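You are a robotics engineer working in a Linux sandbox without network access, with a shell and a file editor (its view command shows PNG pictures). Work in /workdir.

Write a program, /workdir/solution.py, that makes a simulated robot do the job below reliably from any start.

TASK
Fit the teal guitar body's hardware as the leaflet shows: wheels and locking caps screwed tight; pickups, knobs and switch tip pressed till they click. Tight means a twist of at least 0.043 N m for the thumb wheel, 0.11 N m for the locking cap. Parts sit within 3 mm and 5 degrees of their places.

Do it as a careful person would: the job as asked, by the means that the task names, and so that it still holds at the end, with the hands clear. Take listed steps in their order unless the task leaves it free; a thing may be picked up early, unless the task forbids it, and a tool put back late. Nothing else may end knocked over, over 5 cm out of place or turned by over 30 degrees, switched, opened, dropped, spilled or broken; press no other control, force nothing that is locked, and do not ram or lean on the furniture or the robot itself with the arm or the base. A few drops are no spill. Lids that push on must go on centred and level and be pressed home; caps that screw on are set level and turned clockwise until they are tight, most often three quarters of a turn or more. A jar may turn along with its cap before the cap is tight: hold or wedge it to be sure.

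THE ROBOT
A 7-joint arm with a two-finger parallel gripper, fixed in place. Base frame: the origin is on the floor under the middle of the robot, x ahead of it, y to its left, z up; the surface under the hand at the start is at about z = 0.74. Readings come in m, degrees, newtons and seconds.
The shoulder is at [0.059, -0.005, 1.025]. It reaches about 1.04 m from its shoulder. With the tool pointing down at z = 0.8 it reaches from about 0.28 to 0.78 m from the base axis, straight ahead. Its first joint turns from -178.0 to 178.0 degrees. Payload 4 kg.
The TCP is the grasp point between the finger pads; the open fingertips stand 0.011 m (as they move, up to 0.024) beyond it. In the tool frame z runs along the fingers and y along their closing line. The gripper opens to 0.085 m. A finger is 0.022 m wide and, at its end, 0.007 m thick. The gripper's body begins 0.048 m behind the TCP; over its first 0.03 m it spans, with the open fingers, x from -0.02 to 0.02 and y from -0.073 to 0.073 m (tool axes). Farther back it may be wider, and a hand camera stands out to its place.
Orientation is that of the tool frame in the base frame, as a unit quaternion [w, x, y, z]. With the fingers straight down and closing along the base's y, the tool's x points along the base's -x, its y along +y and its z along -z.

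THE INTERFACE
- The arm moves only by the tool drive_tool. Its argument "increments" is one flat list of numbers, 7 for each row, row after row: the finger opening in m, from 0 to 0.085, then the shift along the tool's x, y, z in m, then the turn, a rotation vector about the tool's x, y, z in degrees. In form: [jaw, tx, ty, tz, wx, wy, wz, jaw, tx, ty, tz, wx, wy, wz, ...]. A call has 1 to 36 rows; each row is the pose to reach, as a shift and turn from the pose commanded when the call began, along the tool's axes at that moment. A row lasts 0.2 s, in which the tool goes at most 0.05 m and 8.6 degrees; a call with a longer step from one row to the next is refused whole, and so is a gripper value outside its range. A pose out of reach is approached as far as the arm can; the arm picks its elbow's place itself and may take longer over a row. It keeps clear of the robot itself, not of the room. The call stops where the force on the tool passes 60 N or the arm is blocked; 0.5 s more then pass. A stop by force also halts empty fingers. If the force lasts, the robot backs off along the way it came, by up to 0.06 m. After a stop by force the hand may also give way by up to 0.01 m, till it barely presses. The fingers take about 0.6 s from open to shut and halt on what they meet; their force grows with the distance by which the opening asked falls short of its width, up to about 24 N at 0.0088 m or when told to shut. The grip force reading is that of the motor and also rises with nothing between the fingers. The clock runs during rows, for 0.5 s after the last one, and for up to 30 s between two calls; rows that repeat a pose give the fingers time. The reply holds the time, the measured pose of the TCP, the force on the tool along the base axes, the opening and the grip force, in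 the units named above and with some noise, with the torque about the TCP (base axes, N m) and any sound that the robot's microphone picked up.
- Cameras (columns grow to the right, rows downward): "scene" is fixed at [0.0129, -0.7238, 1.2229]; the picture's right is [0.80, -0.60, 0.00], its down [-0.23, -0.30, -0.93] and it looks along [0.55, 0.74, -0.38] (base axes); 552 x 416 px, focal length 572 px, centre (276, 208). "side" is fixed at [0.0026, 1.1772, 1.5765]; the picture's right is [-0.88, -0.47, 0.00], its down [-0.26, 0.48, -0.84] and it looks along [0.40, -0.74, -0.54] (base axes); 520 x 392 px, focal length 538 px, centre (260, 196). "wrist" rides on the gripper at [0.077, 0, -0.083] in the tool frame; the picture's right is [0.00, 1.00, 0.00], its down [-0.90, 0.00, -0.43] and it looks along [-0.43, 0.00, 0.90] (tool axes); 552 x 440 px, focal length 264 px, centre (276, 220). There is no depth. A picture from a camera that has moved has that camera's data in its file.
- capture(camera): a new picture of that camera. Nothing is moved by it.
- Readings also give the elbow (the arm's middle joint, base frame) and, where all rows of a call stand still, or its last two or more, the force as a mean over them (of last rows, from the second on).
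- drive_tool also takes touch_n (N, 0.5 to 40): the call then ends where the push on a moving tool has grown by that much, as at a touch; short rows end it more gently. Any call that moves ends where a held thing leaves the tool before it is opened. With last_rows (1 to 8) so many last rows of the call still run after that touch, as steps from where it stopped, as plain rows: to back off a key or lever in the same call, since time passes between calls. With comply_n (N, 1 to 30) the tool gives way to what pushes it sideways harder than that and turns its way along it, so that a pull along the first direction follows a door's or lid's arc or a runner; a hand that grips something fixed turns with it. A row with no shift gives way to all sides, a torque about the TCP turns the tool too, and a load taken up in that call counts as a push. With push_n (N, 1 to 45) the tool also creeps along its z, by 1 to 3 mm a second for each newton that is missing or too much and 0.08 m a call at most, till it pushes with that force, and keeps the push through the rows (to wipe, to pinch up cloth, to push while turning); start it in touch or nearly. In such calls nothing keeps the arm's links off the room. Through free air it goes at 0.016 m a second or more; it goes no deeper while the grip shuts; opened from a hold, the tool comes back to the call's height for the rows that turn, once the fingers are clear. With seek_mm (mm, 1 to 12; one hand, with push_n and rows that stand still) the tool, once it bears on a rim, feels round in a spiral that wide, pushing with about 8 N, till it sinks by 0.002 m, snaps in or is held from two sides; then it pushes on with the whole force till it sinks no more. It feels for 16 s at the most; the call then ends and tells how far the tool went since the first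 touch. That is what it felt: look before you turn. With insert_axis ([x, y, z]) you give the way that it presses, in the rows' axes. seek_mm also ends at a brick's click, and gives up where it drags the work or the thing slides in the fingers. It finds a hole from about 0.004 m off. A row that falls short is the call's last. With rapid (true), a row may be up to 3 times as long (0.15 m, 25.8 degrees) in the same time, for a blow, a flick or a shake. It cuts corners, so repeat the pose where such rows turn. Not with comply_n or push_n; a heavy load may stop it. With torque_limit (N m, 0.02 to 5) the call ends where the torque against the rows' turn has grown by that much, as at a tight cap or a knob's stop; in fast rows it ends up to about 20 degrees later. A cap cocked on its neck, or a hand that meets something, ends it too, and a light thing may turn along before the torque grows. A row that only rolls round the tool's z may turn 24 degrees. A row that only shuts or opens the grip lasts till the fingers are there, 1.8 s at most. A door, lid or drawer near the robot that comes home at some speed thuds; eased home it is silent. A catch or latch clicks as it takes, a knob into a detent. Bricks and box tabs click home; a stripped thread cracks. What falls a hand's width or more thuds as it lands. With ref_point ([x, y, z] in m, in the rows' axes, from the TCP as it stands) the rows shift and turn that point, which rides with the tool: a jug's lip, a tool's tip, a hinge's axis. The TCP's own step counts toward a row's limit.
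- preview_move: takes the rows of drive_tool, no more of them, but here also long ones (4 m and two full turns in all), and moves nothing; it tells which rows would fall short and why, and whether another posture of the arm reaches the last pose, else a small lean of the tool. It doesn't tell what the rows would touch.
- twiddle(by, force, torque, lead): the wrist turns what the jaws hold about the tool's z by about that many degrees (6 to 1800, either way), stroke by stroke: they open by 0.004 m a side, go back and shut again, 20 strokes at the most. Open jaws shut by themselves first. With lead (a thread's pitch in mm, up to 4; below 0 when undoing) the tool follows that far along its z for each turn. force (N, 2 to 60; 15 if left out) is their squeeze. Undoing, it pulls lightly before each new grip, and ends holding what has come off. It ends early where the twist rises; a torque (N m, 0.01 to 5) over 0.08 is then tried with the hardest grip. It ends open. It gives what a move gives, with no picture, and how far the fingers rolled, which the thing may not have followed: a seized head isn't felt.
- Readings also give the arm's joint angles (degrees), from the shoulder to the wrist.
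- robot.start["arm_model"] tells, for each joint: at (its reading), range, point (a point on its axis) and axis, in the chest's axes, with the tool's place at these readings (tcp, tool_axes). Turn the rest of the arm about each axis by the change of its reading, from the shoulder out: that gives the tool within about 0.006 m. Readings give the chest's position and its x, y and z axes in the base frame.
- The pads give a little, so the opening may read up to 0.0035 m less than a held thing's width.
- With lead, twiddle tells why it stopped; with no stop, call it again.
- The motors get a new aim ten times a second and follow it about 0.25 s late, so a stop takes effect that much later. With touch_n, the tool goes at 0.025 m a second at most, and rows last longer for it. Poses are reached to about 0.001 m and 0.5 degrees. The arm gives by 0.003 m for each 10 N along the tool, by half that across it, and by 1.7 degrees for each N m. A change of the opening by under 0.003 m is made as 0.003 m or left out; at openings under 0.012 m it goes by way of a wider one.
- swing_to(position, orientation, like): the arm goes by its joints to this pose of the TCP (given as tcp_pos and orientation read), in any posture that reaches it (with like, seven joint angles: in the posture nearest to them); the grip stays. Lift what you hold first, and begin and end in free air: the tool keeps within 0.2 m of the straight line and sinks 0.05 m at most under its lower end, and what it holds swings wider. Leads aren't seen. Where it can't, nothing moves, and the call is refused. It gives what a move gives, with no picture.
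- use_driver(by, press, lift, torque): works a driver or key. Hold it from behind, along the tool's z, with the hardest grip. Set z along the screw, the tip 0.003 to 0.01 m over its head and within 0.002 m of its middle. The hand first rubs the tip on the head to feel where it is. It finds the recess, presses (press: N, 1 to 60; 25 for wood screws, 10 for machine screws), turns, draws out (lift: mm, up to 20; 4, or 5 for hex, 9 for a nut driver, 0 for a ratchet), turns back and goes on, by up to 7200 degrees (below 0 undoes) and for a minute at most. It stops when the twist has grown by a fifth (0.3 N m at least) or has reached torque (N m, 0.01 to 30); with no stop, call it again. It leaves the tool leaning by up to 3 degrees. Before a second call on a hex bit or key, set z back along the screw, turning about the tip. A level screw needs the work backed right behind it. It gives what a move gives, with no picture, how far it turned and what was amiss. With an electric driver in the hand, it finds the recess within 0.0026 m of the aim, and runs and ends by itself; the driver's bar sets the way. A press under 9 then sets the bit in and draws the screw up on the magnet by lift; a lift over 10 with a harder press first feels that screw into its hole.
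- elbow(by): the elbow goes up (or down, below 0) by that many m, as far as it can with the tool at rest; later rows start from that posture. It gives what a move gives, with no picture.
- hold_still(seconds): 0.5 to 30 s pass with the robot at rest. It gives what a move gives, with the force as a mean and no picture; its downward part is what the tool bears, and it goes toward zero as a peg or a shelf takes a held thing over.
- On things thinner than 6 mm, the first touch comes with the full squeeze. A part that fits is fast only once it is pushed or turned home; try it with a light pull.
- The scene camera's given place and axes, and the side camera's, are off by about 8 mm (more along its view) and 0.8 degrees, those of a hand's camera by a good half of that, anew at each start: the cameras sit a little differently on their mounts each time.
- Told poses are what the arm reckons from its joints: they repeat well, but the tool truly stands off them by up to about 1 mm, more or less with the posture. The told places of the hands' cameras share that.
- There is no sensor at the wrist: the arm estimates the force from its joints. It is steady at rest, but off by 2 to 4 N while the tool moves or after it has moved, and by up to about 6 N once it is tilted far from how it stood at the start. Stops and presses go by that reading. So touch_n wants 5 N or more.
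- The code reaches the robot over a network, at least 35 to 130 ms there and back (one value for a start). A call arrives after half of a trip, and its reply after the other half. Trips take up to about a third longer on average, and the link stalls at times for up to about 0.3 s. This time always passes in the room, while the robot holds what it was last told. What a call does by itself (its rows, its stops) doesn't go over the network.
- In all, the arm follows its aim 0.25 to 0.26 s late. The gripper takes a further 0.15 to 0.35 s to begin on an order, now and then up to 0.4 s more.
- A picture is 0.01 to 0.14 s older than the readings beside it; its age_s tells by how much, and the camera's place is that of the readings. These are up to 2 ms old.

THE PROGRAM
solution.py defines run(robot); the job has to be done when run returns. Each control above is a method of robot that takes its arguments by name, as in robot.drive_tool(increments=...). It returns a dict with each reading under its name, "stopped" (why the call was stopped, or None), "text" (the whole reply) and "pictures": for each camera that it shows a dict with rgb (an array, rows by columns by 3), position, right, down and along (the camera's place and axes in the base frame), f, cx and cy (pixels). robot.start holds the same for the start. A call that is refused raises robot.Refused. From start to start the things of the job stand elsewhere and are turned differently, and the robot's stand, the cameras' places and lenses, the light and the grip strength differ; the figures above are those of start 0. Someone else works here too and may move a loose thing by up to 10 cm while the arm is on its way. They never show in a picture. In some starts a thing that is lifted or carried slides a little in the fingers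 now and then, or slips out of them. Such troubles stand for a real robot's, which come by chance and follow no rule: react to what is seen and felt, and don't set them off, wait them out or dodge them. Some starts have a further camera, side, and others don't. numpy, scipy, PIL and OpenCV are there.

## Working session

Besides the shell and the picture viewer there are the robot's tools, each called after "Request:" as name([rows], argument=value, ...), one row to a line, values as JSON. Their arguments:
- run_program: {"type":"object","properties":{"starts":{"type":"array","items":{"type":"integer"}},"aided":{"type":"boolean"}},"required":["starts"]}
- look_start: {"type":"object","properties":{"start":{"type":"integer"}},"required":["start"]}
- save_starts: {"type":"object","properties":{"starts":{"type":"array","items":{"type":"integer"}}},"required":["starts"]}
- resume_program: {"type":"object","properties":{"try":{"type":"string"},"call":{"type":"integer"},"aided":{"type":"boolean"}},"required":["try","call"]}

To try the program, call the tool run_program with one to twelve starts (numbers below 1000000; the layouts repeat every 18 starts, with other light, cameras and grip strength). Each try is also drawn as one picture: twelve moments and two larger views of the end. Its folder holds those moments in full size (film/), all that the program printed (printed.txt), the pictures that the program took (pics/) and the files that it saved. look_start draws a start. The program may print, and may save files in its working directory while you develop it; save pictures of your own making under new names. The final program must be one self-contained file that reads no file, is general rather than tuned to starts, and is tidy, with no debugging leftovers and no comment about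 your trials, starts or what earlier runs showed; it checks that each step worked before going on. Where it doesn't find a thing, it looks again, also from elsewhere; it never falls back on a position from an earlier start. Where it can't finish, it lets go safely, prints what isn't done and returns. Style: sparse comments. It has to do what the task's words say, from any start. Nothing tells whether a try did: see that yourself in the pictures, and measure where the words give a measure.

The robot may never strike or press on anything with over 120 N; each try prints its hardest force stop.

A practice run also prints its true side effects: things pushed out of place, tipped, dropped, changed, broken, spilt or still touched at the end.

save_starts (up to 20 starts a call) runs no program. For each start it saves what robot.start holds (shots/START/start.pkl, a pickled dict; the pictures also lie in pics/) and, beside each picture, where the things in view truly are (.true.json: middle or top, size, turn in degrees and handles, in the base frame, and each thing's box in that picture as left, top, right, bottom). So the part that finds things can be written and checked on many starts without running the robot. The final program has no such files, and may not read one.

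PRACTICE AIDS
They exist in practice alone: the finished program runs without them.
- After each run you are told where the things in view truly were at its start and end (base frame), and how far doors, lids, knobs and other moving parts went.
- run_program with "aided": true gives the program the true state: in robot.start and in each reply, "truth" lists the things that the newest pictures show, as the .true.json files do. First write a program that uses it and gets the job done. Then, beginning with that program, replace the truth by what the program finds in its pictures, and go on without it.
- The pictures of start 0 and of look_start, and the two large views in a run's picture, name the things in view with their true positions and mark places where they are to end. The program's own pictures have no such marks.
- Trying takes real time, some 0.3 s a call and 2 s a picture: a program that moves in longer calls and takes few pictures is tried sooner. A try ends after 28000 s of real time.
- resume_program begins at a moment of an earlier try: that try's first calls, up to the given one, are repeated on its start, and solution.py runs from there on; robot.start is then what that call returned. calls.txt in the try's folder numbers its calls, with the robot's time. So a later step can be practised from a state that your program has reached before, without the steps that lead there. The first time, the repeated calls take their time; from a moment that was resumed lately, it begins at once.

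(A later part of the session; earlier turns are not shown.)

```bash
cd /workdir && wc -l src/*.py && cat src/a_core.py src/b_body.py
```

```text
  183 src/a_core.py
  233 src/b_body.py
  157 src/c_table.py
   67 src/d_hand.py
  165 src/e_parts.py
  161 src/f_match.py
  130 src/g_grasp.py
  159 src/h_work.py
  304 src/i_fit.py
 1559 total
"""Fits the guitar's hardware in the leaflet's order, seeing with the wrist camera.

Lengths are in metres unless they are multiplied by MM; angles are in degrees.
"""
import cv2
import numpy as np
from numpy.lib.stride_tricks import sliding_window_view
from numpy.linalg import norm
from scipy import ndimage
from scipy.interpolate import CubicSpline
from scipy.spatial import ConvexHull
from scipy.spatial.transform import Rotation

MM = 0.001
UP = np.array([0.0, 0.0, 1.0])
TABLE = 0.74
CRUISE = 0.87
SHOULDER = np.array([0.06, 0.0, 1.025])
UPPER_ARM, FOREARM, HAND = 0.4208, 0.3143, 0.3095
CAMERA = np.array([0.077, 0.0, -0.083])


class Trouble(Exception):
    """A step did not work, and may be tried again."""


class Unfinished(Exception):
    """The job cannot go on."""


# ---------------------------------------------------------------- geometry

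def unit(v):
    return v / np.maximum(norm(v, axis=-1, keepdims=True), 1e-12)


def turn(axis, angle):
    return Rotation.from_rotvec(np.asarray(axis, float) * np.radians(angle)).as_matrix()


def spin(vector):
    return cv2.Rodrigues(np.asarray(vector, float))[0]


def rotvec(R):
    return Rotation.from_matrix(R).as_rotvec()


def angle_between(a, b):
    return float(np.degrees(np.arccos(np.clip(unit(a) @ unit(b), -1, 1))))


def wrap(angle, period=360):
    return (angle + period / 2) % period - period / 2


def heading(v):
    return float(np.degrees(np.arctan2(v[1], v[0])))


def bearing(angle):
    return np.array([np.cos(np.radians(angle)), np.sin(np.radians(angle)), 0.0])


def azimuth(p):
    return heading(np.asarray(p)[:2] - SHOULDER[:2])


def tool_axes(yaw, tilt=0.0):
    """Fingers down with the camera towards yaw; a tilt swings the fingers that way."""
    return turn(UP, yaw) @ turn([0, -1, 0], tilt) @ np.diag([1.0, -1.0, -1.0])


def tip_length(jaw):
    """How far the fingertips stand beyond the TCP at an opening."""
    return float(np.interp(jaw, [0, 0.012, 0.025, 0.04, 0.06, 0.085],
                           [0.024, 0.0243, 0.0239, 0.0222, 0.0186, 0.011]))


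def posture(p, R):
    """Joint angles for a pose with the elbow up, or None if it is out of easy reach."""
    wrist = p - HAND * R[:, 2] - SHOULDER
    d = norm(wrist)
    if not 0.29 < d < 0.722 or wrist[0] < 0.1:
        return None
    j1 = heading(wrist)
    j4 = np.degrees(np.arccos((d * d - UPPER_ARM ** 2 - FOREARM ** 2) / (2 * UPPER_ARM * FOREARM)))
    j2 = angle_between(wrist, UP) - np.degrees(np.arcsin(FOREARM * np.sin(np.radians(j4)) / d))
    M = (turn(UP, j1) @ turn([0, 1, 0], j2 + j4)).T @ R @ np.diag([-1.0, -1.0, 1.0])
    j6 = np.degrees(np.arccos(np.clip(M[2, 2], -1, 1)))
    j5, j7 = -heading(M[:2, 2]), -heading([-M[2, 0], M[2, 1]])
    if not 14 < j6 < 112 or abs(j5) > 125 or abs(j7) > 150:
        return None
    return [j1, j2, 0.0, j4, j5, j6, j7]


# ---------------------------------------------------------------- the arm

class Arm:
    """Moves the tool to poses in the base frame and keeps the last readings."""

    def __init__(self, robot):
        self.robot = robot
        self.jaw, self.clicked = 0.085, False
        self.read(robot.start)

    def read(self, reply, aim=None):
        self.reply = reply
        w, x, y, z = reply["orientation"]
        self.p = np.array(reply["tcp_pos"], float)
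        self.R = Rotation.from_quat([x, y, z, w]).as_matrix()
        self.width = reply["grip_width"]
        self.joints = reply["joint angles"]
        self.stopped = reply["stopped"]
        self.clicked |= any(line.startswith("heard") and ("snap" in line or "click" in line)
                            for line in reply["text"].splitlines())
        # Rows count from the commanded pose, which the readings only scatter around.
        if aim is None or self.stopped or norm(aim[0] - self.p) > 2.5 * MM:
            self.aim_p, self.aim_R = self.p, self.R
        else:
            self.aim_p = aim[0] + 0.2 * (self.p - aim[0])
            self.aim_R = aim[1] @ spin(0.2 * rotvec(aim[1].T @ self.R))
        return reply

    def row(self, p, R, jaw):
        shift = self.aim_R.T @ (p - self.aim_p)
        return [float(v) for v in (jaw, *shift, *np.degrees(rotvec(self.aim_R.T @ R)))]

    def drive(self, poses, **options):
        for k in range(0, len(poses), 36):
            rows = [v for p, R in poses[k:k + 36] for v in self.row(p, R, self.jaw)]
            reply = self.robot.drive_tool(increments=rows, **options)
            self.read(reply, None if "push_n" in options else poses[k:k + 36][-1])
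            if self.stopped:
                break
        return self.reply

    def path(self, goals, step=0.04, swing=8.0, start=None):
        poses, (p0, R0) = [], start or (self.aim_p, self.aim_R)
        for p, R in goals:
            p = np.asarray(p, float)
            n = max(norm(p - p0) / step, np.degrees(norm(rotvec(R0.T @ R))) / swing, 1)
            poses += between(p0, R0, p, R, int(np.ceil(n)))
            p0, R0 = p, R
        return poses

    def move(self, p=None, R=None, jaw=None, step=0.04, **options):
        if jaw is not None:
            self.jaw = float(np.clip(jaw, 0, 0.085))
        goal = (self.aim_p if p is None else p, self.aim_R if R is None else R)
        return self.drive(self.path([goal], step), **options)

    def grip(self, jaw):
        self.jaw = float(np.clip(jaw, 0, 0.085))
        return self.drive([(self.aim_p, self.aim_R)] * 3)

    def swing(self, p, R):
        x, y, z, w = Rotation.from_matrix(R).as_quat().tolist()
        self.read(self.robot.swing_to(position=[float(v) for v in p], orientation=[w, x, y, z],
                                      like=[float(v) for v in posture(p, R)]))

    def picture(self):
        return self.robot.capture(camera="wrist")["pictures"]["wrist"]


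def between(p0, R0, p1, R1, n):
    """Poses from one to another; the turn about the vertical keeps the camera off the robot's side."""
    def split(p, R):
        lean = np.cross(-UP, R[:, 2])
        lean = unit(lean) * np.arctan2(norm(lean), -R[2, 2])
        return lean, azimuth(p) + wrap(heading((spin(-lean) @ R)[:, 0]) - azimuth(p))

    (lean0, yaw0), (lean1, yaw1) = split(p0, R0), split(p1, R1)
    if abs(wrap(yaw1 - yaw0)) < 30:
        yaw1 = yaw0 + wrap(yaw1 - yaw0)
    n = max(n, int(np.ceil((abs(yaw1 - yaw0) + np.degrees(norm(lean1 - lean0))) / 8.3)))
    return [(p0 + t * (p1 - p0), spin(lean0 + t * (lean1 - lean0)) @ tool_axes(yaw0 + t * (yaw1 - yaw0)))
            for t in np.arange(1, n + 1) / n]


def camera_pose(eye, yaw, tilt):
    R = tool_axes(yaw, tilt)
    return np.asarray(eye, float) - R @ CAMERA, R
# ---------------------------------------------------------------- pictures

class View:
    """A wrist picture with the camera's pose, corrected for how the camera sits on its mount."""

    def __init__(self, picture, mount):
        self.image = picture["rgb"].astype(np.float32)
        axes = np.array([picture["right"], picture["down"], picture["along"]], float).T
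        self.told = np.array(picture["position"], float), Rotation.from_matrix(axes).as_matrix()
        self.f = picture["f"]
        self.centre = np.array([picture["cx"], picture["cy"]]) - 0.5
        self.hand = self.scene = None
        self.remount(mount)

    def remount(self, mount):
        self.eye = self.told[0] + self.told[1] @ mount[:3]
        self.axes = self.told[1] @ spin(mount[3:])

    def project(self, X):
        d = (X - self.eye) @ self.axes
        return self.centre + self.f * d[..., :2] / np.maximum(d[..., 2:], 1e-3)

    def sample(self, q, image=None):
        image = self.image if image is None else image
        flat = q.reshape(-1, 2).astype(np.float32)
        grid = np.pad(flat, ((0, -len(flat) % 256), (0, 0))).reshape(-1, 256, 2)
        out = cv2.remap(image, grid, None, cv2.INTER_LINEAR, borderMode=cv2.BORDER_REPLICATE)
        return out.reshape(-1, *image.shape[2:])[:len(flat)].reshape(q.shape[:-1] + image.shape[2:])

    def clear(self, q):
        """Which image points lie in the picture and off the open fingers."""
        u, v = np.abs(q[..., 0] - self.centre[0]), q[..., 1]
        limit = np.where(u < 68, 375, 250 + np.maximum(u - 135, 0) * 0.6)
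        return (u < self.centre[0] - 4) & (v > 4) & (v < limit)

    def shows(self, P):
        """Which points lie in the picture with nothing known in front of them."""
        q = self.project(P)
        if self.hand is None:
            shown = self.clear(q)
        else:
            shown = (np.abs(q - self.centre) < self.centre - 4).all(1) & ~behind_fingers(self.eye, P, *self.hand)
        if self.scene is not None:
            ray = P[:, None] + unit(self.eye - P)[:, None] * (0.7 * MM * np.arange(1, 11)[:, None] ** 2)
            shown &= (ray[..., 2] > read_map(self.scene, ray) - 0.003).all(1)
        return shown

    def normals(self, P, T):
        """Image points and image normals of edge points with tangents T."""
        q = self.project(P)
        t = unit(self.project(P + 1e-4 * T) - q)
        return q, np.stack([t[..., 1], -t[..., 0]], -1)

    def edges(self, q, n, reach, contrast):
        """The offset along n, and the strength, of the best edge near each image point."""
        s = np.arange(-reach - 1.5, reach + 1.51, 0.5)
        line = q[:, None] + n[:, None] * s[:, None]
        side = np.stack([-n[:, 1], n[:, 0]], -1)[:, None]
        profile = sum(self.sample(line + k * side) for k in (-1, 0, 1)) / 3
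        g, s = contrast(profile[:, 2:] - profile[:, :-2], profile), s[1:-1]
        peak = np.zeros(g.shape, bool)
        peak[:, 2:-2] = (g[:, 2:-2] >= g[:, 1:-3]) & (g[:, 2:-2] >= g[:, 3:-1])
        worth = np.sqrt(np.maximum(g, 0)) * peak * np.exp(-0.5 * (s / reach) ** 2)
        k, i = np.clip(worth.argmax(1), 2, len(s) - 3), np.arange(len(q))
        w = np.maximum(g[i[:, None], k[:, None] + np.arange(-2, 3)] - 0.5 * g[i, k, None], 0)
        return s[k] + 0.5 * (w @ np.arange(-2, 3)) / (w.sum(1) + 1e-9), g[i, k] * (worth.max(1) > 0)


def tealness(rgb):
    return (rgb[..., 1] + rgb[..., 2]) / 2 - rgb[..., 0]


def solve(residuals, prior, stiffness, rounds=4, tolerance=0.6):
    """Robust Gauss-Newton; each parameter is also drawn towards its prior with a stiffness."""
    x = np.zeros(len(prior))
    r0 = residuals(x)
    J = np.stack([(residuals(h) - r0) / 1e-5 for h in 1e-5 * np.eye(len(x))], 1)
    for _ in range(rounds):
        w = 1 / (1 + ((r0 + J @ x) / tolerance) ** 2)
        H = (J.T * w) @ J + np.diag(stiffness ** 2)
        x = np.linalg.solve(H, stiffness ** 2 * prior - (J.T * w) @ r0)
    return x, r0 + J @ x


# The table is mapped from above on this grid.
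CELL = 1.5 * MM
GRID_X, GRID_Y = np.arange(0.15, 1.05, CELL), np.arange(-0.8, 0.8, CELL)
GRID = np.stack(np.meshgrid(GRID_X, GRID_Y, indexing="ij"), -1)


def to_cells(P):
    return (np.asarray(P)[..., :2] - (GRID_X[0], GRID_Y[0])) / CELL


def fill(canvas, outline, value):
    corners = np.round(to_cells(outline)[:, ::-1] * 16).astype(np.int32)
    return cv2.fillPoly(canvas, [corners], float(value), shift=4)


def from_above(view, z):
    """The picture laid on a level plane, and where that is valid."""
    q = view.project(np.dstack([GRID, np.full(GRID.shape[:2], z)]))
    return view.sample(q), view.clear(q)


# ---------------------------------------------------------------- the guitar body

# Body frame: on its top at the middle of the rear pickup's cavity, x towards the neck.
OUTLINE = MM * np.array([
    (201.9, 34.2), (205.2, 52.2), (208.0, 67.0), (207.5, 79.0), (203.3, 96.7), (195.1, 107.8),
    (177.4, 117.9), (141.5, 125.5), (114.6, 121.6), (102.7, 118.4), (78.7, 111.4), (48.6, 101.9),
    (27.2, 104.7), (6.2, 114.1), (-11.8, 122.4), (-35.9, 133.7), (-77.7, 150.2), (-98.1, 151.9),
    (-109.3, 150.6), (-141.8, 141.7), (-156.3, 132.7), (-165.0, 125.8), (-176.4, 111.2),
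    (-185.1, 96.4), (-191.2, 81.3), (-201.6, 42.9), (-203.2, 10.0), (-203.3, -2.0),
    (-200.6, -37.9), (-198.1, -55.8), (-191.0, -79.6), (-181.0, -103.4), (-169.9, -121.4),
    (-161.7, -129.6), (-155.7, -133.7), (-147.0, -139.3), (-132.0, -146.0), (-117.2, -151.0),
    (-93.4, -155.6), (-75.6, -155.3), (-45.7, -148.1), (-27.8, -141.3), (-6.6, -129.1),
    (26.4, -107.9), (41.4, -104.5), (50.5, -104.7), (62.6, -105.4), (86.7, -110.6),
    (113.6, -119.2), (143.4, -119.0), (164.5, -113.2), (175.3, -104.2), (177.0, -101.3),
    (176.5, -92.0), (169.9, -83.7), (155.0, -72.0), (146.7, -60.2), (144.2, -50.8),
    (146.6, -44.9), (155.3, -39.5), (173.5, -37.1), (182.5, -37.8)])
BODY_HEIGHT = 42 * MM
SWITCH = (154, 84)


def rectangle(x, y, length, width):
    return MM * np.array([(x + a * length / 2, y + b * width / 2)
                          for a, b in ((1, -1), (1, 1), (-1, 1), (-1, -1))])


CAVITIES = [rectangle(0, 0, 39.6, 71.5), rectangle(92, 0, 39.6, 71.5)]
NECK_POCKET = rectangle(160, 0, 60.6, 56.3)


def lifted(P, z=0.0):
    return np.column_stack([P, np.full(len(P), z)])


def body_edges():
    """Points where the teal top ends, their outward normals, and which are on the outline."""
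    s = np.r_[0, np.cumsum(norm(np.diff(OUTLINE, axis=0), axis=1))]
    curve, s = CubicSpline(s, OUTLINE), np.arange(0.004, s[-1], 0.006)
    P, N = [lifted(curve(s))], [lifted(unit(curve(s, 1))[:, ::-1] * (1, -1))]
    for corners, sides in ((CAVITIES[0], range(4)), (CAVITIES[1], range(4)), (NECK_POCKET, (1, 2, 3))):
        for k in sides:
            a, b = corners[k - 4], corners[k - 3]
            P.append(lifted(a + np.linspace(0.1, 0.9, 12)[:, None] * (b - a)))
            N.append(lifted(np.tile(unit(b - a)[::-1] * (-1, 1), (12, 1))))
    ring = np.array([bearing(a) for a in range(0, 360, 15)])
    P.append(MM * (17.3 * ring + (*SWITCH, 1)))
    N.append(-ring)
    P = np.vstack(P)
    return P, np.vstack(N), np.arange(len(P)) < len(s)


class Body:
    POINTS, NORMALS, OUTER = body_edges()

    def __init__(self, p, R):
        self.p, self.R = p, R

    def at(self, x, y, z=0.0):
        return self.p + self.R @ (MM * np.array([x, y, z], float))

    def world(self, P):
        return lifted(P) @ self.R.T + self.p

    def sightings(self, view, reach):
        P, N = self.POINTS @ self.R.T + self.p, self.NORMALS @ self.R.T
        q, n = view.normals(P, np.cross(UP, N))
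        n *= np.sign(((view.project(P + MM * N) - q) * n).sum(1))[:, None]
        use = view.shows(P) & (norm(P - view.eye, axis=1) < 0.45)
        use &= ~self.OUTER | (((view.eye - P) * N).sum(1) < 0)
        if not use.any():
            return self.POINTS[use], q[use], n[use], 0
        offset, strength = view.edges(q[use], n[use], reach, lambda d, _: -tealness(d))
        found = strength > 7
        return self.POINTS[use][found], (q[use] + n[use] * offset[:, None])[found], n[use][found], use.sum()

    def fit(self, views, reaches, mount=None):
        """Refines the body's pose, and the camera's mount if given; returns the share of its edges found."""
        share = 1.0
        for reach in reaches:
            seen = [self.sightings(view, reach) for view in views]
            expected = sum(s[3] for s in seen)
            if expected < 12:
                break

            def residuals(x):
                R, out = spin(x[3] * UP) @ self.R, []
                for view, (P, e, n, _) in zip(views, seen):
                    if mount is not None:
                        view.remount(mount + x[4:])
                    out.append(((view.project(P @ R.T + self.p + x[:3]) - e) * n).sum(1))
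                return np.concatenate(out)

            prior = np.array([0, 0, TABLE + BODY_HEIGHT - self.p[2], 0])
            stiffness = np.array([2000, 2000, 10000 if reach > 4 or len(views) < 3 else 300, 300.0])
            if mount is not None:
                prior, stiffness = np.r_[prior, -mount], np.r_[stiffness, [300] * 3, [200] * 3]
            x, r = solve(residuals, prior, stiffness, 8, max(0.4, reach / 4))
            self.p, self.R = self.p + x[:3], spin(x[3] * UP) @ self.R
            if mount is not None:
                mount += x[4:]
                for view in views:
                    view.remount(mount)
            share = np.sum(np.abs(r) < 1) / expected
        return share


def find_body(views):
    """The body's rough pose from the teal patch that it makes on the table."""
    votes = np.zeros(GRID.shape[:2], np.float32)
    count = np.full(GRID.shape[:2], 1e-3, np.float32)
    for view in views:
        rgb, valid = from_above(view, TABLE + BODY_HEIGHT)
        votes += valid & (tealness(rgb) > 0.3 * rgb[..., 1] + 5)
        count += valid
    teal = cv2.morphologyEx((votes / count > 0.4).astype(np.uint8), cv2.MORPH_OPEN, np.ones((7, 7)))
    labels, found = ndimage.label(teal)
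    if not found:
        return None
    teal = ndimage.binary_fill_holes(labels == 1 + np.bincount(labels.ravel())[1:].argmax())
    moments = cv2.moments(OUTLINE.astype(np.float32))
    middle = np.array([moments["m10"], moments["m01"], 0]) / moments["m00"]
    centre = np.r_[GRID[teal].mean(0), TABLE + BODY_HEIGHT]

    def overlap(body):
        shape = fill(np.zeros(teal.shape, np.uint8), body.world(OUTLINE), 1) > 0
        return (shape & teal).sum() / (shape | teal).sum()

    best = max((Body(centre - turn(UP, a) @ middle, turn(UP, a)) for a in range(0, 360, 2)), key=overlap)
    return best if overlap(best) > 0.6 else None
```

```bash
cd /workdir && cat src/c_table.py src/d_hand.py src/e_parts.py
```

```text
# ---------------------------------------------------------------- the table

BOARD = 9 * MM
# What stands up from the body: x, y, radius and height in mm.
STANDING = [(-48, 37, 5, 20), (-48, -37, 5, 20), (-96, 41, 8, 24), (-96, -41, 8, 24),
            (-38, -90, 6, 11), (-70, -130, 6, 11), (-100, -87, 6, 11), (-134, -121, 6, 11),
            (*SWITCH, 7, 18)]


def disc(radius):
    size = 2 * int(round(radius / CELL)) + 1
    return cv2.getStructuringElement(cv2.MORPH_ELLIPSE, (size, size))


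def grown(mask, radius):
    return cv2.dilate(mask.astype(np.uint8), disc(radius)) > 0


def opened(mask, radius):
    return grown(~grown(~mask, radius), radius)


def circle(radius, n=24):
    return radius * np.array([bearing(a)[:2] for a in np.arange(n) * 360 / n])


def read_map(grid, P):
    i = np.clip(np.round(to_cells(P)).astype(int), 0, np.array(grid.shape) - 1)
    return grid[i[..., 0], i[..., 1]]


def median_of(layers):
    """The median over layers in which NaN marks what was not seen."""
    layers = np.sort(layers, axis=0)
    n = np.isfinite(layers).sum(0, keepdims=True)
    middle = np.take_along_axis(layers, (n - 1) // 2, 0) + np.take_along_axis(layers, n // 2, 0)
    return np.nan_to_num(middle[0] / 2)


def mosaic(views):
    """The log colours of the table from above, with the pictures' exposures evened out."""
    layers = [from_above(view, TABLE + BOARD) for view in views]
    layers = np.array([np.where(valid[..., None], np.log(image + 2), np.nan) for image, valid in layers])
    for _ in range(6):
        few = layers[:, ::8, ::8]
        layers -= np.nanmedian(few - median_of(few), axis=(1, 2), keepdims=True)
    return cv2.blur(median_of(layers), (3, 3))


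def stroke(angle, length, thickness=1):
    half = int(length / 2 / CELL)
    end = np.round(half * bearing(angle)[1::-1]).astype(int)
    return cv2.line(np.zeros((2 * half + 1,) * 2, np.uint8), tuple(half - end), tuple(half + end), 1, thickness)


class Table:
    """A map of the bare table, the boards and the leaflet, and of what stands out from them."""

    def __init__(self, views, body):
        colour = mosaic(views)
        on_body = fill(np.zeros(colour.shape[:2], np.uint8), body.world(OUTLINE), 1) > 0
        colour -= self.lighting(colour, on_body)
        light, warmth = colour.mean(-1), colour[..., 0] - colour[..., 2]
        labels, _ = ndimage.label(opened((np.abs(warmth) < 0.1) & (np.abs(light) < 0.2), 0.006))
        self.bare = np.isin(labels, labels[grown(on_body, 0.08)]) & (labels > 0)
        hull = cv2.convexHull(GRID[self.bare].astype(np.float32))[:, 0]
        self.top = grown(fill(np.zeros(light.shape, np.uint8), hull, 1), 0.004)
        self.ground = np.full(light.shape, TABLE, np.float32)
        self.clutter = (grown(on_body, 0.012) & grown(~on_body, 0.008) | grown(~self.top, 0.008)).astype(np.uint8)
        self.add_boards((warmth > 0.3) & (colour[..., 0] > -0.1) & ~grown(on_body, 0.005))
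        self.add_leaflet(light, GRID[..., 0] > body.p[0] + 0.1)
        for x, y, radius, _ in STANDING:
            fill(self.clutter, body.at(x, y)[:2] + circle((radius + 9) * MM), 1)
        for cavity in (*CAVITIES, NECK_POCKET):
            self.clutter |= grown(fill(np.zeros_like(self.clutter), body.world(cavity), 1), 0.008)
        self.level = np.where(on_body, body.p[2] + 0.005, TABLE + 0.011)
        self.odd = self.oddness(views) * self.top

    @staticmethod
    def lighting(colour, on_body):
        """The bare table's colour as a smooth surface, grown outwards from around the body."""
        x, y = np.moveaxis(GRID - GRID[on_body].mean(0), -1, 0)
        terms = np.stack([x ** 0, x, y, x * x, x * y, y * y], -1).astype(np.float32)
        distance = cv2.distanceTransform((~on_body).astype(np.uint8), cv2.DIST_L2, 3) * CELL
        plain = (distance > 0.03) & (np.abs(colour[..., 0] - colour[..., 2]) < 0.2) & (colour[..., 1] > 1)
        smooth = np.median(colour[plain & (distance < 0.07) & (x > -0.1)], axis=0)
        for reach in (0.1, 0.15, 0.2, 0.3, 0.4, 0.6):
            use = plain & (distance < reach) & (np.abs(colour - smooth).max(-1) < 0.13)
            A = terms[use][::7]
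            smooth = terms @ np.linalg.solve(A.T @ A + np.diag([0, 1, 1, 1, 1, 1]), A.T @ colour[use][::7])
        return smooth

    def add_boards(self, wood):
        """Two boards hold hardware; any other wood belongs to another job."""
        def slab(angle, margin):
            corners = rectangle(0, 0, 270 + margin, 140 + margin) @ turn(UP, angle)[:2, :2].T / CELL + 130
            return cv2.fillPoly(np.zeros((261, 261), np.float32),
                                [np.round(16 * corners[:, ::-1]).astype(np.int32)], 1.0, shift=4)

        angles = range(-20, 21)
        scores = np.array([cv2.filter2D(wood.astype(np.float32), -1, 4 * slab(a, -1) - 3 * slab(a, 30),
                                        borderType=cv2.BORDER_CONSTANT) / slab(a, 0).sum() for a in angles])
        for _ in range(2):
            k, i, j = np.unravel_index(scores.argmax(), scores.shape)
            if scores[k, i, j] > 0.5:
                corners = GRID[i, j] + rectangle(0, 0, 270, 140) @ turn(UP, angles[k])[:2, :2].T
                fill(self.ground, corners, TABLE + BOARD)
                for corner in corners:
                    fill(self.clutter, corner + circle(0.013), 1)
                scores[:, norm(GRID - GRID[i, j], axis=-1) < 0.14] = 0
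        other = opened(~opened(~wood | (self.ground > TABLE + MM), 0.009), 0.035)
        self.ground[grown(other, 0.008)] = TABLE + BOARD
        self.clutter[grown(other, 0.018)] = 1

    def add_leaflet(self, light, beyond):
        """The leaflet leans back from a line that has bare table before it and paper behind."""
        foot = (np.roll(light, -4, 0) > np.roll(light, 7, 0) + 0.13) & np.roll(self.bare, 9, 0) & beyond
        foot = (foot & (np.roll(self.ground, -9, 0) <= TABLE + MM)).astype(np.float32)
        scores = {angle: cv2.filter2D(foot, -1, stroke(angle + 90, 0.42, 3).astype(np.float32),
                                      borderType=cv2.BORDER_CONSTANT) for angle in range(-40, 41, 2)}
        angle = max(scores, key=lambda a: scores[a].max())
        middle = GRID[scores[angle] > 0.97 * scores[angle].max()].mean(0)
        depth, across, _ = np.moveaxis((GRID - middle) @ turn(UP, angle)[:2], -1, 0)
        under = (np.abs(across) < 0.22) & (depth > -0.002) & (depth < 0.25)
        self.ground[under] = TABLE + np.clip(2 * depth[under] + 0.02, 0, 0.275)
        self.top &= ~((np.abs(across) < 0.225 + 0.4 * depth) & (depth > -0.008))

    def oddness(self, views):
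        layers = []
        for view in views:
            plain = cv2.medianBlur(view.image.astype(np.uint8), 31).astype(np.float32)
            odd = np.minimum(np.abs(np.log((view.image + 20) / (plain + 20))).max(-1), 0.4)
            q = view.project(np.dstack([GRID, self.level]))
            layers.append(cv2.GaussianBlur(np.where(view.clear(q), view.sample(q, odd), np.nan), (9, 9), 2.2))
        odd = median_of(layers)
        lines = [cv2.morphologyEx(odd, cv2.MORPH_OPEN, stroke(angle + lean, 0.125))
                 for angle in (0, 90) for lean in range(-8, 9, 2)]
        return odd - 0.7 * np.max(lines, axis=0)

    def heights(self, body):
        """The height of everything but the hardware."""
        heights = fill(self.ground.copy(), body.world(OUTLINE), body.p[2])
        for cavity in (*CAVITIES, NECK_POCKET):
            fill(heights, body.world(cavity), body.p[2] - 0.018)
        for x, y, radius, height in STANDING:
            fill(heights, body.at(x, y)[:2] + circle(radius * MM), body.p[2] + height * MM)
        return heights

    def blobs(self, before=None, near=None):
        """Places where a part may lie, the likeliest first: what is new since an earlier map, and near a place."""
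        peaks = (self.odd > 0.04) & (self.odd == cv2.dilate(self.odd, disc(0.015)))
        worth = self.odd * np.where(self.clutter, 0.25, 1)
        if before is not None:
            worth = worth + 3 * np.maximum(self.odd - cv2.dilate(before.odd, disc(0.003)), 0)
        if near is not None:
            worth = worth / (1 + (norm(GRID - near[:2], axis=-1) / 0.15) ** 2)
        return np.dstack([GRID, self.level])[peaks][np.argsort(-worth[peaks])]
# ---------------------------------------------------------------- room for the hand

# A finger's thickness at distances behind its tip, in mm.
FINGER = np.array([(0, 7.5), (17, 7.5), (18, 14), (38, 22), (50, 33), (58, 45)])


def hand_points(jaw):
    """Points on the hand in the tool frame, and the clearance that each needs."""
    points, tip = [], tip_length(jaw) / MM
    for back in (0, 4, 8, 13, 18, 24, 31, 38, 44, 50, 58):
        thick = np.interp(back, *FINGER.T)
        for x in np.linspace(-11, 11, 9 if back < 18 else 5) * (1 if back < 38 else 1.3):
            for out in (0, thick / 2, thick):
                y = min(jaw / MM / 2 + out, 73)
                points += [(x, side * y, tip - back, 0.06 * back) for side in (-1, 1)]
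    knuckle = 64 + 110 * jaw
    points += [(x, y, z, 5) for x in (-20, 20) for y in np.linspace(-knuckle, knuckle, 9) for z in (-55, -78)]
    points += [(x, y, z, 6) for x, z in ((55, -70), (87, -77), (99, -96), (-48, -77)) for y in range(-48, 49, 16)]
    points += [(*circle(47, 12)[k], z, 8) for k in range(12) for z in (-110, -170, -230)]
    points = MM * np.array(points)
    return points[:, :3], points[:, 3]


def behind_fingers(eye, P, p, R, jaw):
    eye, ray = (eye - p) @ R, (P - eye) @ R
    t = (np.linspace(-0.012, 0.012, 7) - eye[0]) / np.minimum(ray[:, :1], -1e-6)
    _, y, z = np.moveaxis(eye + t[..., None] * ray[:, None], -1, 0)
    back, out = (tip_length(jaw) - z) / MM, (np.abs(y) - jaw / 2) / MM
    finger = (back > -1) & (out > -0.6) & (out < np.interp(back, *FINGER.T) + 3)
    return ((t < 1) & (finger | (back > 45))).any(1)


def clearance(heights, p, R, hand):
    P = hand[0] @ R.T + p
    return float((P[:, 2] - read_map(heights, P) - hand[1]).min())


def sees(p, R, P):
    """How far off the picture's best part the points lie with the tool at a pose; below 1 is in view."""
    d = ((P - p) @ R - CAMERA) @ turn([0, 1, 0], -25.5)
    u, v = np.abs(d[:, 1] / d[:, 2]), -d[:, 0] / d[:, 2]
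    below = np.where(u < 0.22, 0.5, 0.08 + np.maximum(u - 0.55, 0) * 0.6)
    return float(np.max([u / 0.95, -v / 0.75, (v + 0.3) / (below + 0.3)])) if d[:, 2].min() > 0 else 9.0


def viewpoints(target, heights, size=0.03, twist=0):
    """Up to four tool poses from which the camera sees a place from different sides."""
    hand, poses, facing = hand_points(0.085), [], azimuth(target)
    around = target + lifted(circle(size, 6))
    for side in (45, 135, 225, 315):
        options = []
        for out, up, penalty in ((0.11, 0.16, 0), (0.07, 0.19, 1), (0.11, 0.24, 2), (0.15, 0.16, 3)):
            for swerve in (0, 25, -25, 50, -50):
                eye = target + out * bearing(facing + side + twist + swerve) + up * UP
                for yaw in (0, 40, -40, 80, -80):
                    for tilt in (0, 15, 30, 45):
                        p, R = camera_pose(eye, facing + yaw, tilt)
                        off = sees(p, R, around)
                        if off < 1:
                            options.append((penalty + abs(swerve) / 40 + abs(yaw) / 200 + off / 2, p, R))
        for _, p, R in sorted(options, key=lambda option: option[0]):
            if (posture(p, R) and p[2] > max(target[2], TABLE + BODY_HEIGHT) + 0.035
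                    and clearance(heights, p, R, hand) > 0.025
                    and all(norm(p + R @ CAMERA - q - S @ CAMERA) > 0.05 for q, S in poses)):
                poses.append((p, R))
                break
    return poses
# ---------------------------------------------------------------- the hardware's shapes

def box(x, y, length, width):
    return rectangle(x, y, length, width) / MM


def bobbin(x, length, radius):
    ring = circle(radius, 16) @ turn(UP, 11.25)[:2, :2].T
    return ring + np.column_stack([np.full(16, x), np.sign(ring[:, 1]) * (length / 2 - radius)])


SIGHTS = unit(np.random.default_rng(0).normal(size=(500, 3)))


def prism(outline, bottom, top, chamfer=0.0, axes=np.eye(3)):
    """A solid's edge points (place, tangent, the two faces' normals, 1 if only seen in silhouette)."""
    a = lifted(outline)
    b = np.roll(a, -1, 0)
    normals, edges = np.cross(unit(b - a), UP), []

    def steps(length):
        count = max(1, round(length / (3.5 if length < 20 else 7)))
        return (np.arange(count) + 0.5) / count

    for k, n in enumerate(normals):
        for t in steps(norm(b[k] - a[k])):
            for shift, face in ((bottom * UP, -UP), (top * UP - chamfer * n, UP)):
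                edges.append((a[k] + t * (b[k] - a[k]) + shift, np.cross(UP, n), face, n, 0 * UP))
        for t in steps(top - bottom):
            smooth = n @ normals[k - 1] > 0.8
            edges.append((a[k] + (bottom + t * (top - bottom)) * UP, UP, normals[k - 1], n, smooth * UP))
    faces = np.vstack([normals, UP, -UP]) @ axes.T, np.r_[(a * normals).sum(1), top, -bottom]
    return np.array(edges) @ axes.T, faces, np.vstack([a + bottom * UP, a + top * UP]) @ axes.T


def ring(centre, radius, facing):
    facing = np.array(facing, float)
    across = np.cross(facing, (0, 1, 0))
    spokes = circle(1, int(np.clip(3 * radius, 6, 16))) @ np.array([across, np.cross(facing, across)])
    return np.array([(centre + radius * n, np.cross(facing, n), facing, facing, 0 * UP) for n in spokes])


class Shape:
    """Prisms with rings marked on them, given in mm from the underside and kept in m from the middle."""

    def __init__(self, prisms, rings, width, grip, painted=1, either_way_up=False):
        edges, self.solids, corners = zip(*prisms)
        self.width, self.round, self.either_way_up = width * MM, len(prisms) == 1, either_way_up
        self.painted = sum(map(len, edges[:painted]))
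        P, self.T, self.A, self.B, smooth = np.moveaxis(np.vstack([*edges, *rings]), 1, 0)
        self.smooth = smooth.any(1)
        self.covered = np.array([self.blocked(P, d) & (not self.round) for d in SIGHTS])
        corners = MM * np.vstack(corners)
        self.height = corners[:, 2].max()
        self.P = MM * P - self.height / 2 * UP
        self.hull = corners[ConvexHull(corners).vertices] - self.height / 2 * UP
        self.reach = norm(self.hull, axis=1).max()
        self.grip = MM * np.linspace(*grip, 12) - self.height / 2

    def blocked(self, P, direction):
        hit = np.zeros(len(P), bool)
        for normals, offsets in self.solids:
            rate = normals @ direction
            t = (offsets - 0.3 - P @ normals.T) / rate
            hit |= np.maximum(t[:, rate < 0].max(1), 0) < t[:, rate > 0].min(1)
        return hit

    def visible(self, p, R, eye):
        """The edge points that show from a place, and how well each can be expected to show."""
        eye = (eye - p) @ R
        a, b = ((eye - self.P) * self.A).sum(1), ((eye - self.P) * self.B).sum(1)
        shown = np.where(self.smooth, a * b < 0, np.maximum(a, b) > 0.12 * norm(eye))
        shown &= ~self.covered[(SIGHTS @ eye).argmax()]
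        lit = np.maximum((a > 0) * (self.A @ R[2]), (b > 0) * (self.B @ R[2]))
        return np.flatnonzero(shown), np.where(lit[shown] > 0.4, 1.0, 0.4)

    def attitudes(self, like=None):
        """Ways to lie on a level surface or, given a rough attitude, also to lean on something."""
        if self.round:
            return [turn(UP, yaw) @ turn([0, 1, 0], tilt) for tilt in range(0, 181, 18)
                    for yaw in np.linspace(0, 360, 1 + int(22 * np.sin(np.radians(tilt))), endpoint=False)]
        rolls = (0, 90, 180, 270)
        yaws, poses = range(0, 180, 6), [(roll, 0) for roll in rolls]
        if like is not None:
            yaws = heading(like[:, 1]) - 90 + np.arange(-16, 17, 4)
            poses += [(roll + lean, 0) for roll in rolls for lean in (-20, 20, 45)]
            poses += [(roll, pitch) for roll in rolls for pitch in (-10, 10)]
            poses += [(roll, pitch) for roll in (0, 180) for pitch in (-30, -20, 20, 30)]
            poses += [(roll, pitch) for roll in (-15, 15) for pitch in (-10, 10)]
        return [turn(UP, yaw) @ turn([1, 0, 0], pitch) @ turn([0, 1, 0], roll)
                for roll, pitch in poses for yaw in yaws]


def turned_part(radius, height, chamfer, rings, **more):
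    rings = [ring(z * UP, r, UP if z else -UP) for z, r in rings]
    return Shape([prism(circle(radius), 0, height, chamfer)], rings, 2 * radius, **more)


def bar(prisms, rings, width, span, height, bore, **more):
    for y in (-span / 2, span / 2):
        prisms = [*prisms, prism(circle(width / 2, 16) + (0, y), 0, height)]
        rings = [*rings, ring((0, y, 0), bore, -UP), ring((0, y, height), bore, UP)]
    return Shape(prisms, rings, width, **more)


def beam(width, height, length, bevel):
    x, z = width / 2, height / 2
    half = np.array([(x - bevel, -z), (x, bevel - z), (x, z - bevel), (x - bevel, z)])
    return prism(np.vstack([half, -half]) + (0, z), -length / 2, length / 2, axes=turn([1, 0, 0], 90).round())


STRINGS = 10.4 * (np.arange(6) - 2.5)
WHEEL = turned_part(10.3, 8, 0.1, [(0, 2.5), (8, 2.5)], grip=(1.5, 8), either_way_up=True)
CAP = turned_part(8.8, 14, 0.8, [(0, 3.3)], grip=(3, 13))
KNOB = turned_part(12.3, 14, 0.75, [(0, 3.3), (14.4, 7)], grip=(3, 13))
TIP = turned_part(5.9, 17, 0.8, [(0, 2.3)], grip=(3, 16))
BRIDGE = bar([prism(box(0, 0, 13.8, 64.5), 0, 8.6, 0.3)] + [prism(box(0, y, 5.5, 8.1), 8.6, 12.7) for y in STRINGS],
             [], 13.7, 74, 8.9, 2.6, grip=(2, 8.6))
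TAILPIECE = bar([beam(17.8, 12, 68, 2)], [ring((9 * x, y, 6), 1.2, (x, 0, 0)) for x in (-1, 1) for y in STRINGS],
                17.6, 82, 11.9, 3.2, grip=(2.5, 10), either_way_up=True)
PICKUP = Shape([prism(box(0, 0, 44, 88), 19, 21.5), prism(bobbin(-9, 68, 8.8), 21.5, 30.2),
                prism(bobbin(9, 68, 8.8), 21.5, 30.2), prism(box(0, 0, 37, 69), 0, 19)],
               [ring((x, y, 30.3), 2.2, UP) for x in (-9, 9) for y in STRINGS], 35.7, (23.5, 30), painted=3)

# Ranges of warmth (log of red over blue) and of lightness against the surroundings.
BRASS, CHROME = ((0.5, 9), (0.3, 9)), ((-0.3, 0.5), (0.35, 9))
BLACK, CREAM = ((-0.4, 0.5), (0, 0.72)), ((0, 0.65), (0.78, 9))
KINDS = {"thumb wheel": (WHEEL, BRASS, 2), "saddle bridge": (BRIDGE, CHROME, 1),
         "stop tailpiece": (TAILPIECE, CHROME, 1), "locking cap": (CAP, CHROME, 2),
         "black pickup": (PICKUP, BLACK, 1), "cream pickup": (PICKUP, CREAM, 1),
         "volume knob": (KNOB, BRASS, 2), "tone knob": (KNOB, BLACK, 2), "switch tip": (TIP, CREAM, 1)}


class Part:
    def __init__(self, kind, p, R, score=1.0):
        self.kind, self.shape, self.score = kind, KINDS[kind][0], score
        self.seat, self.tried = None, []
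        self.place(p, R)

    def place(self, p, R):
        self.p, self.R = p, R * (-1, 1, -1) if self.shape.either_way_up and R[2, 2] < 0 else R

    @property
    def tilt(self):
        return angle_between(self.R[:, 2], UP)

    @property
    def upright(self):
        return self.R[2, 2] > 0 and np.ptp(self.shape.hull[:, :2] @ self.R[2, :2]) < 0.0025

    def level(self):
        self.R = turn(UP, heading(self.R[:, 1]) - 90)

    def corners(self):
        return self.shape.hull @ self.R.T + self.p

    def distance(self, point):
        """How far a point lies outside the part's outline, seen from above."""
        outline = cv2.convexHull((self.corners()[:, :2] / MM).astype(np.float32))
        return -MM * cv2.pointPolygonTest(outline, (point[0] / MM, point[1] / MM), True)

    def stamp(self, heights):
        corners = self.corners()
        shape = fill(np.zeros_like(heights), corners[ConvexHull(corners[:, :2]).vertices], corners[:, 2].max())
        np.maximum(heights, shape, out=heights)
```

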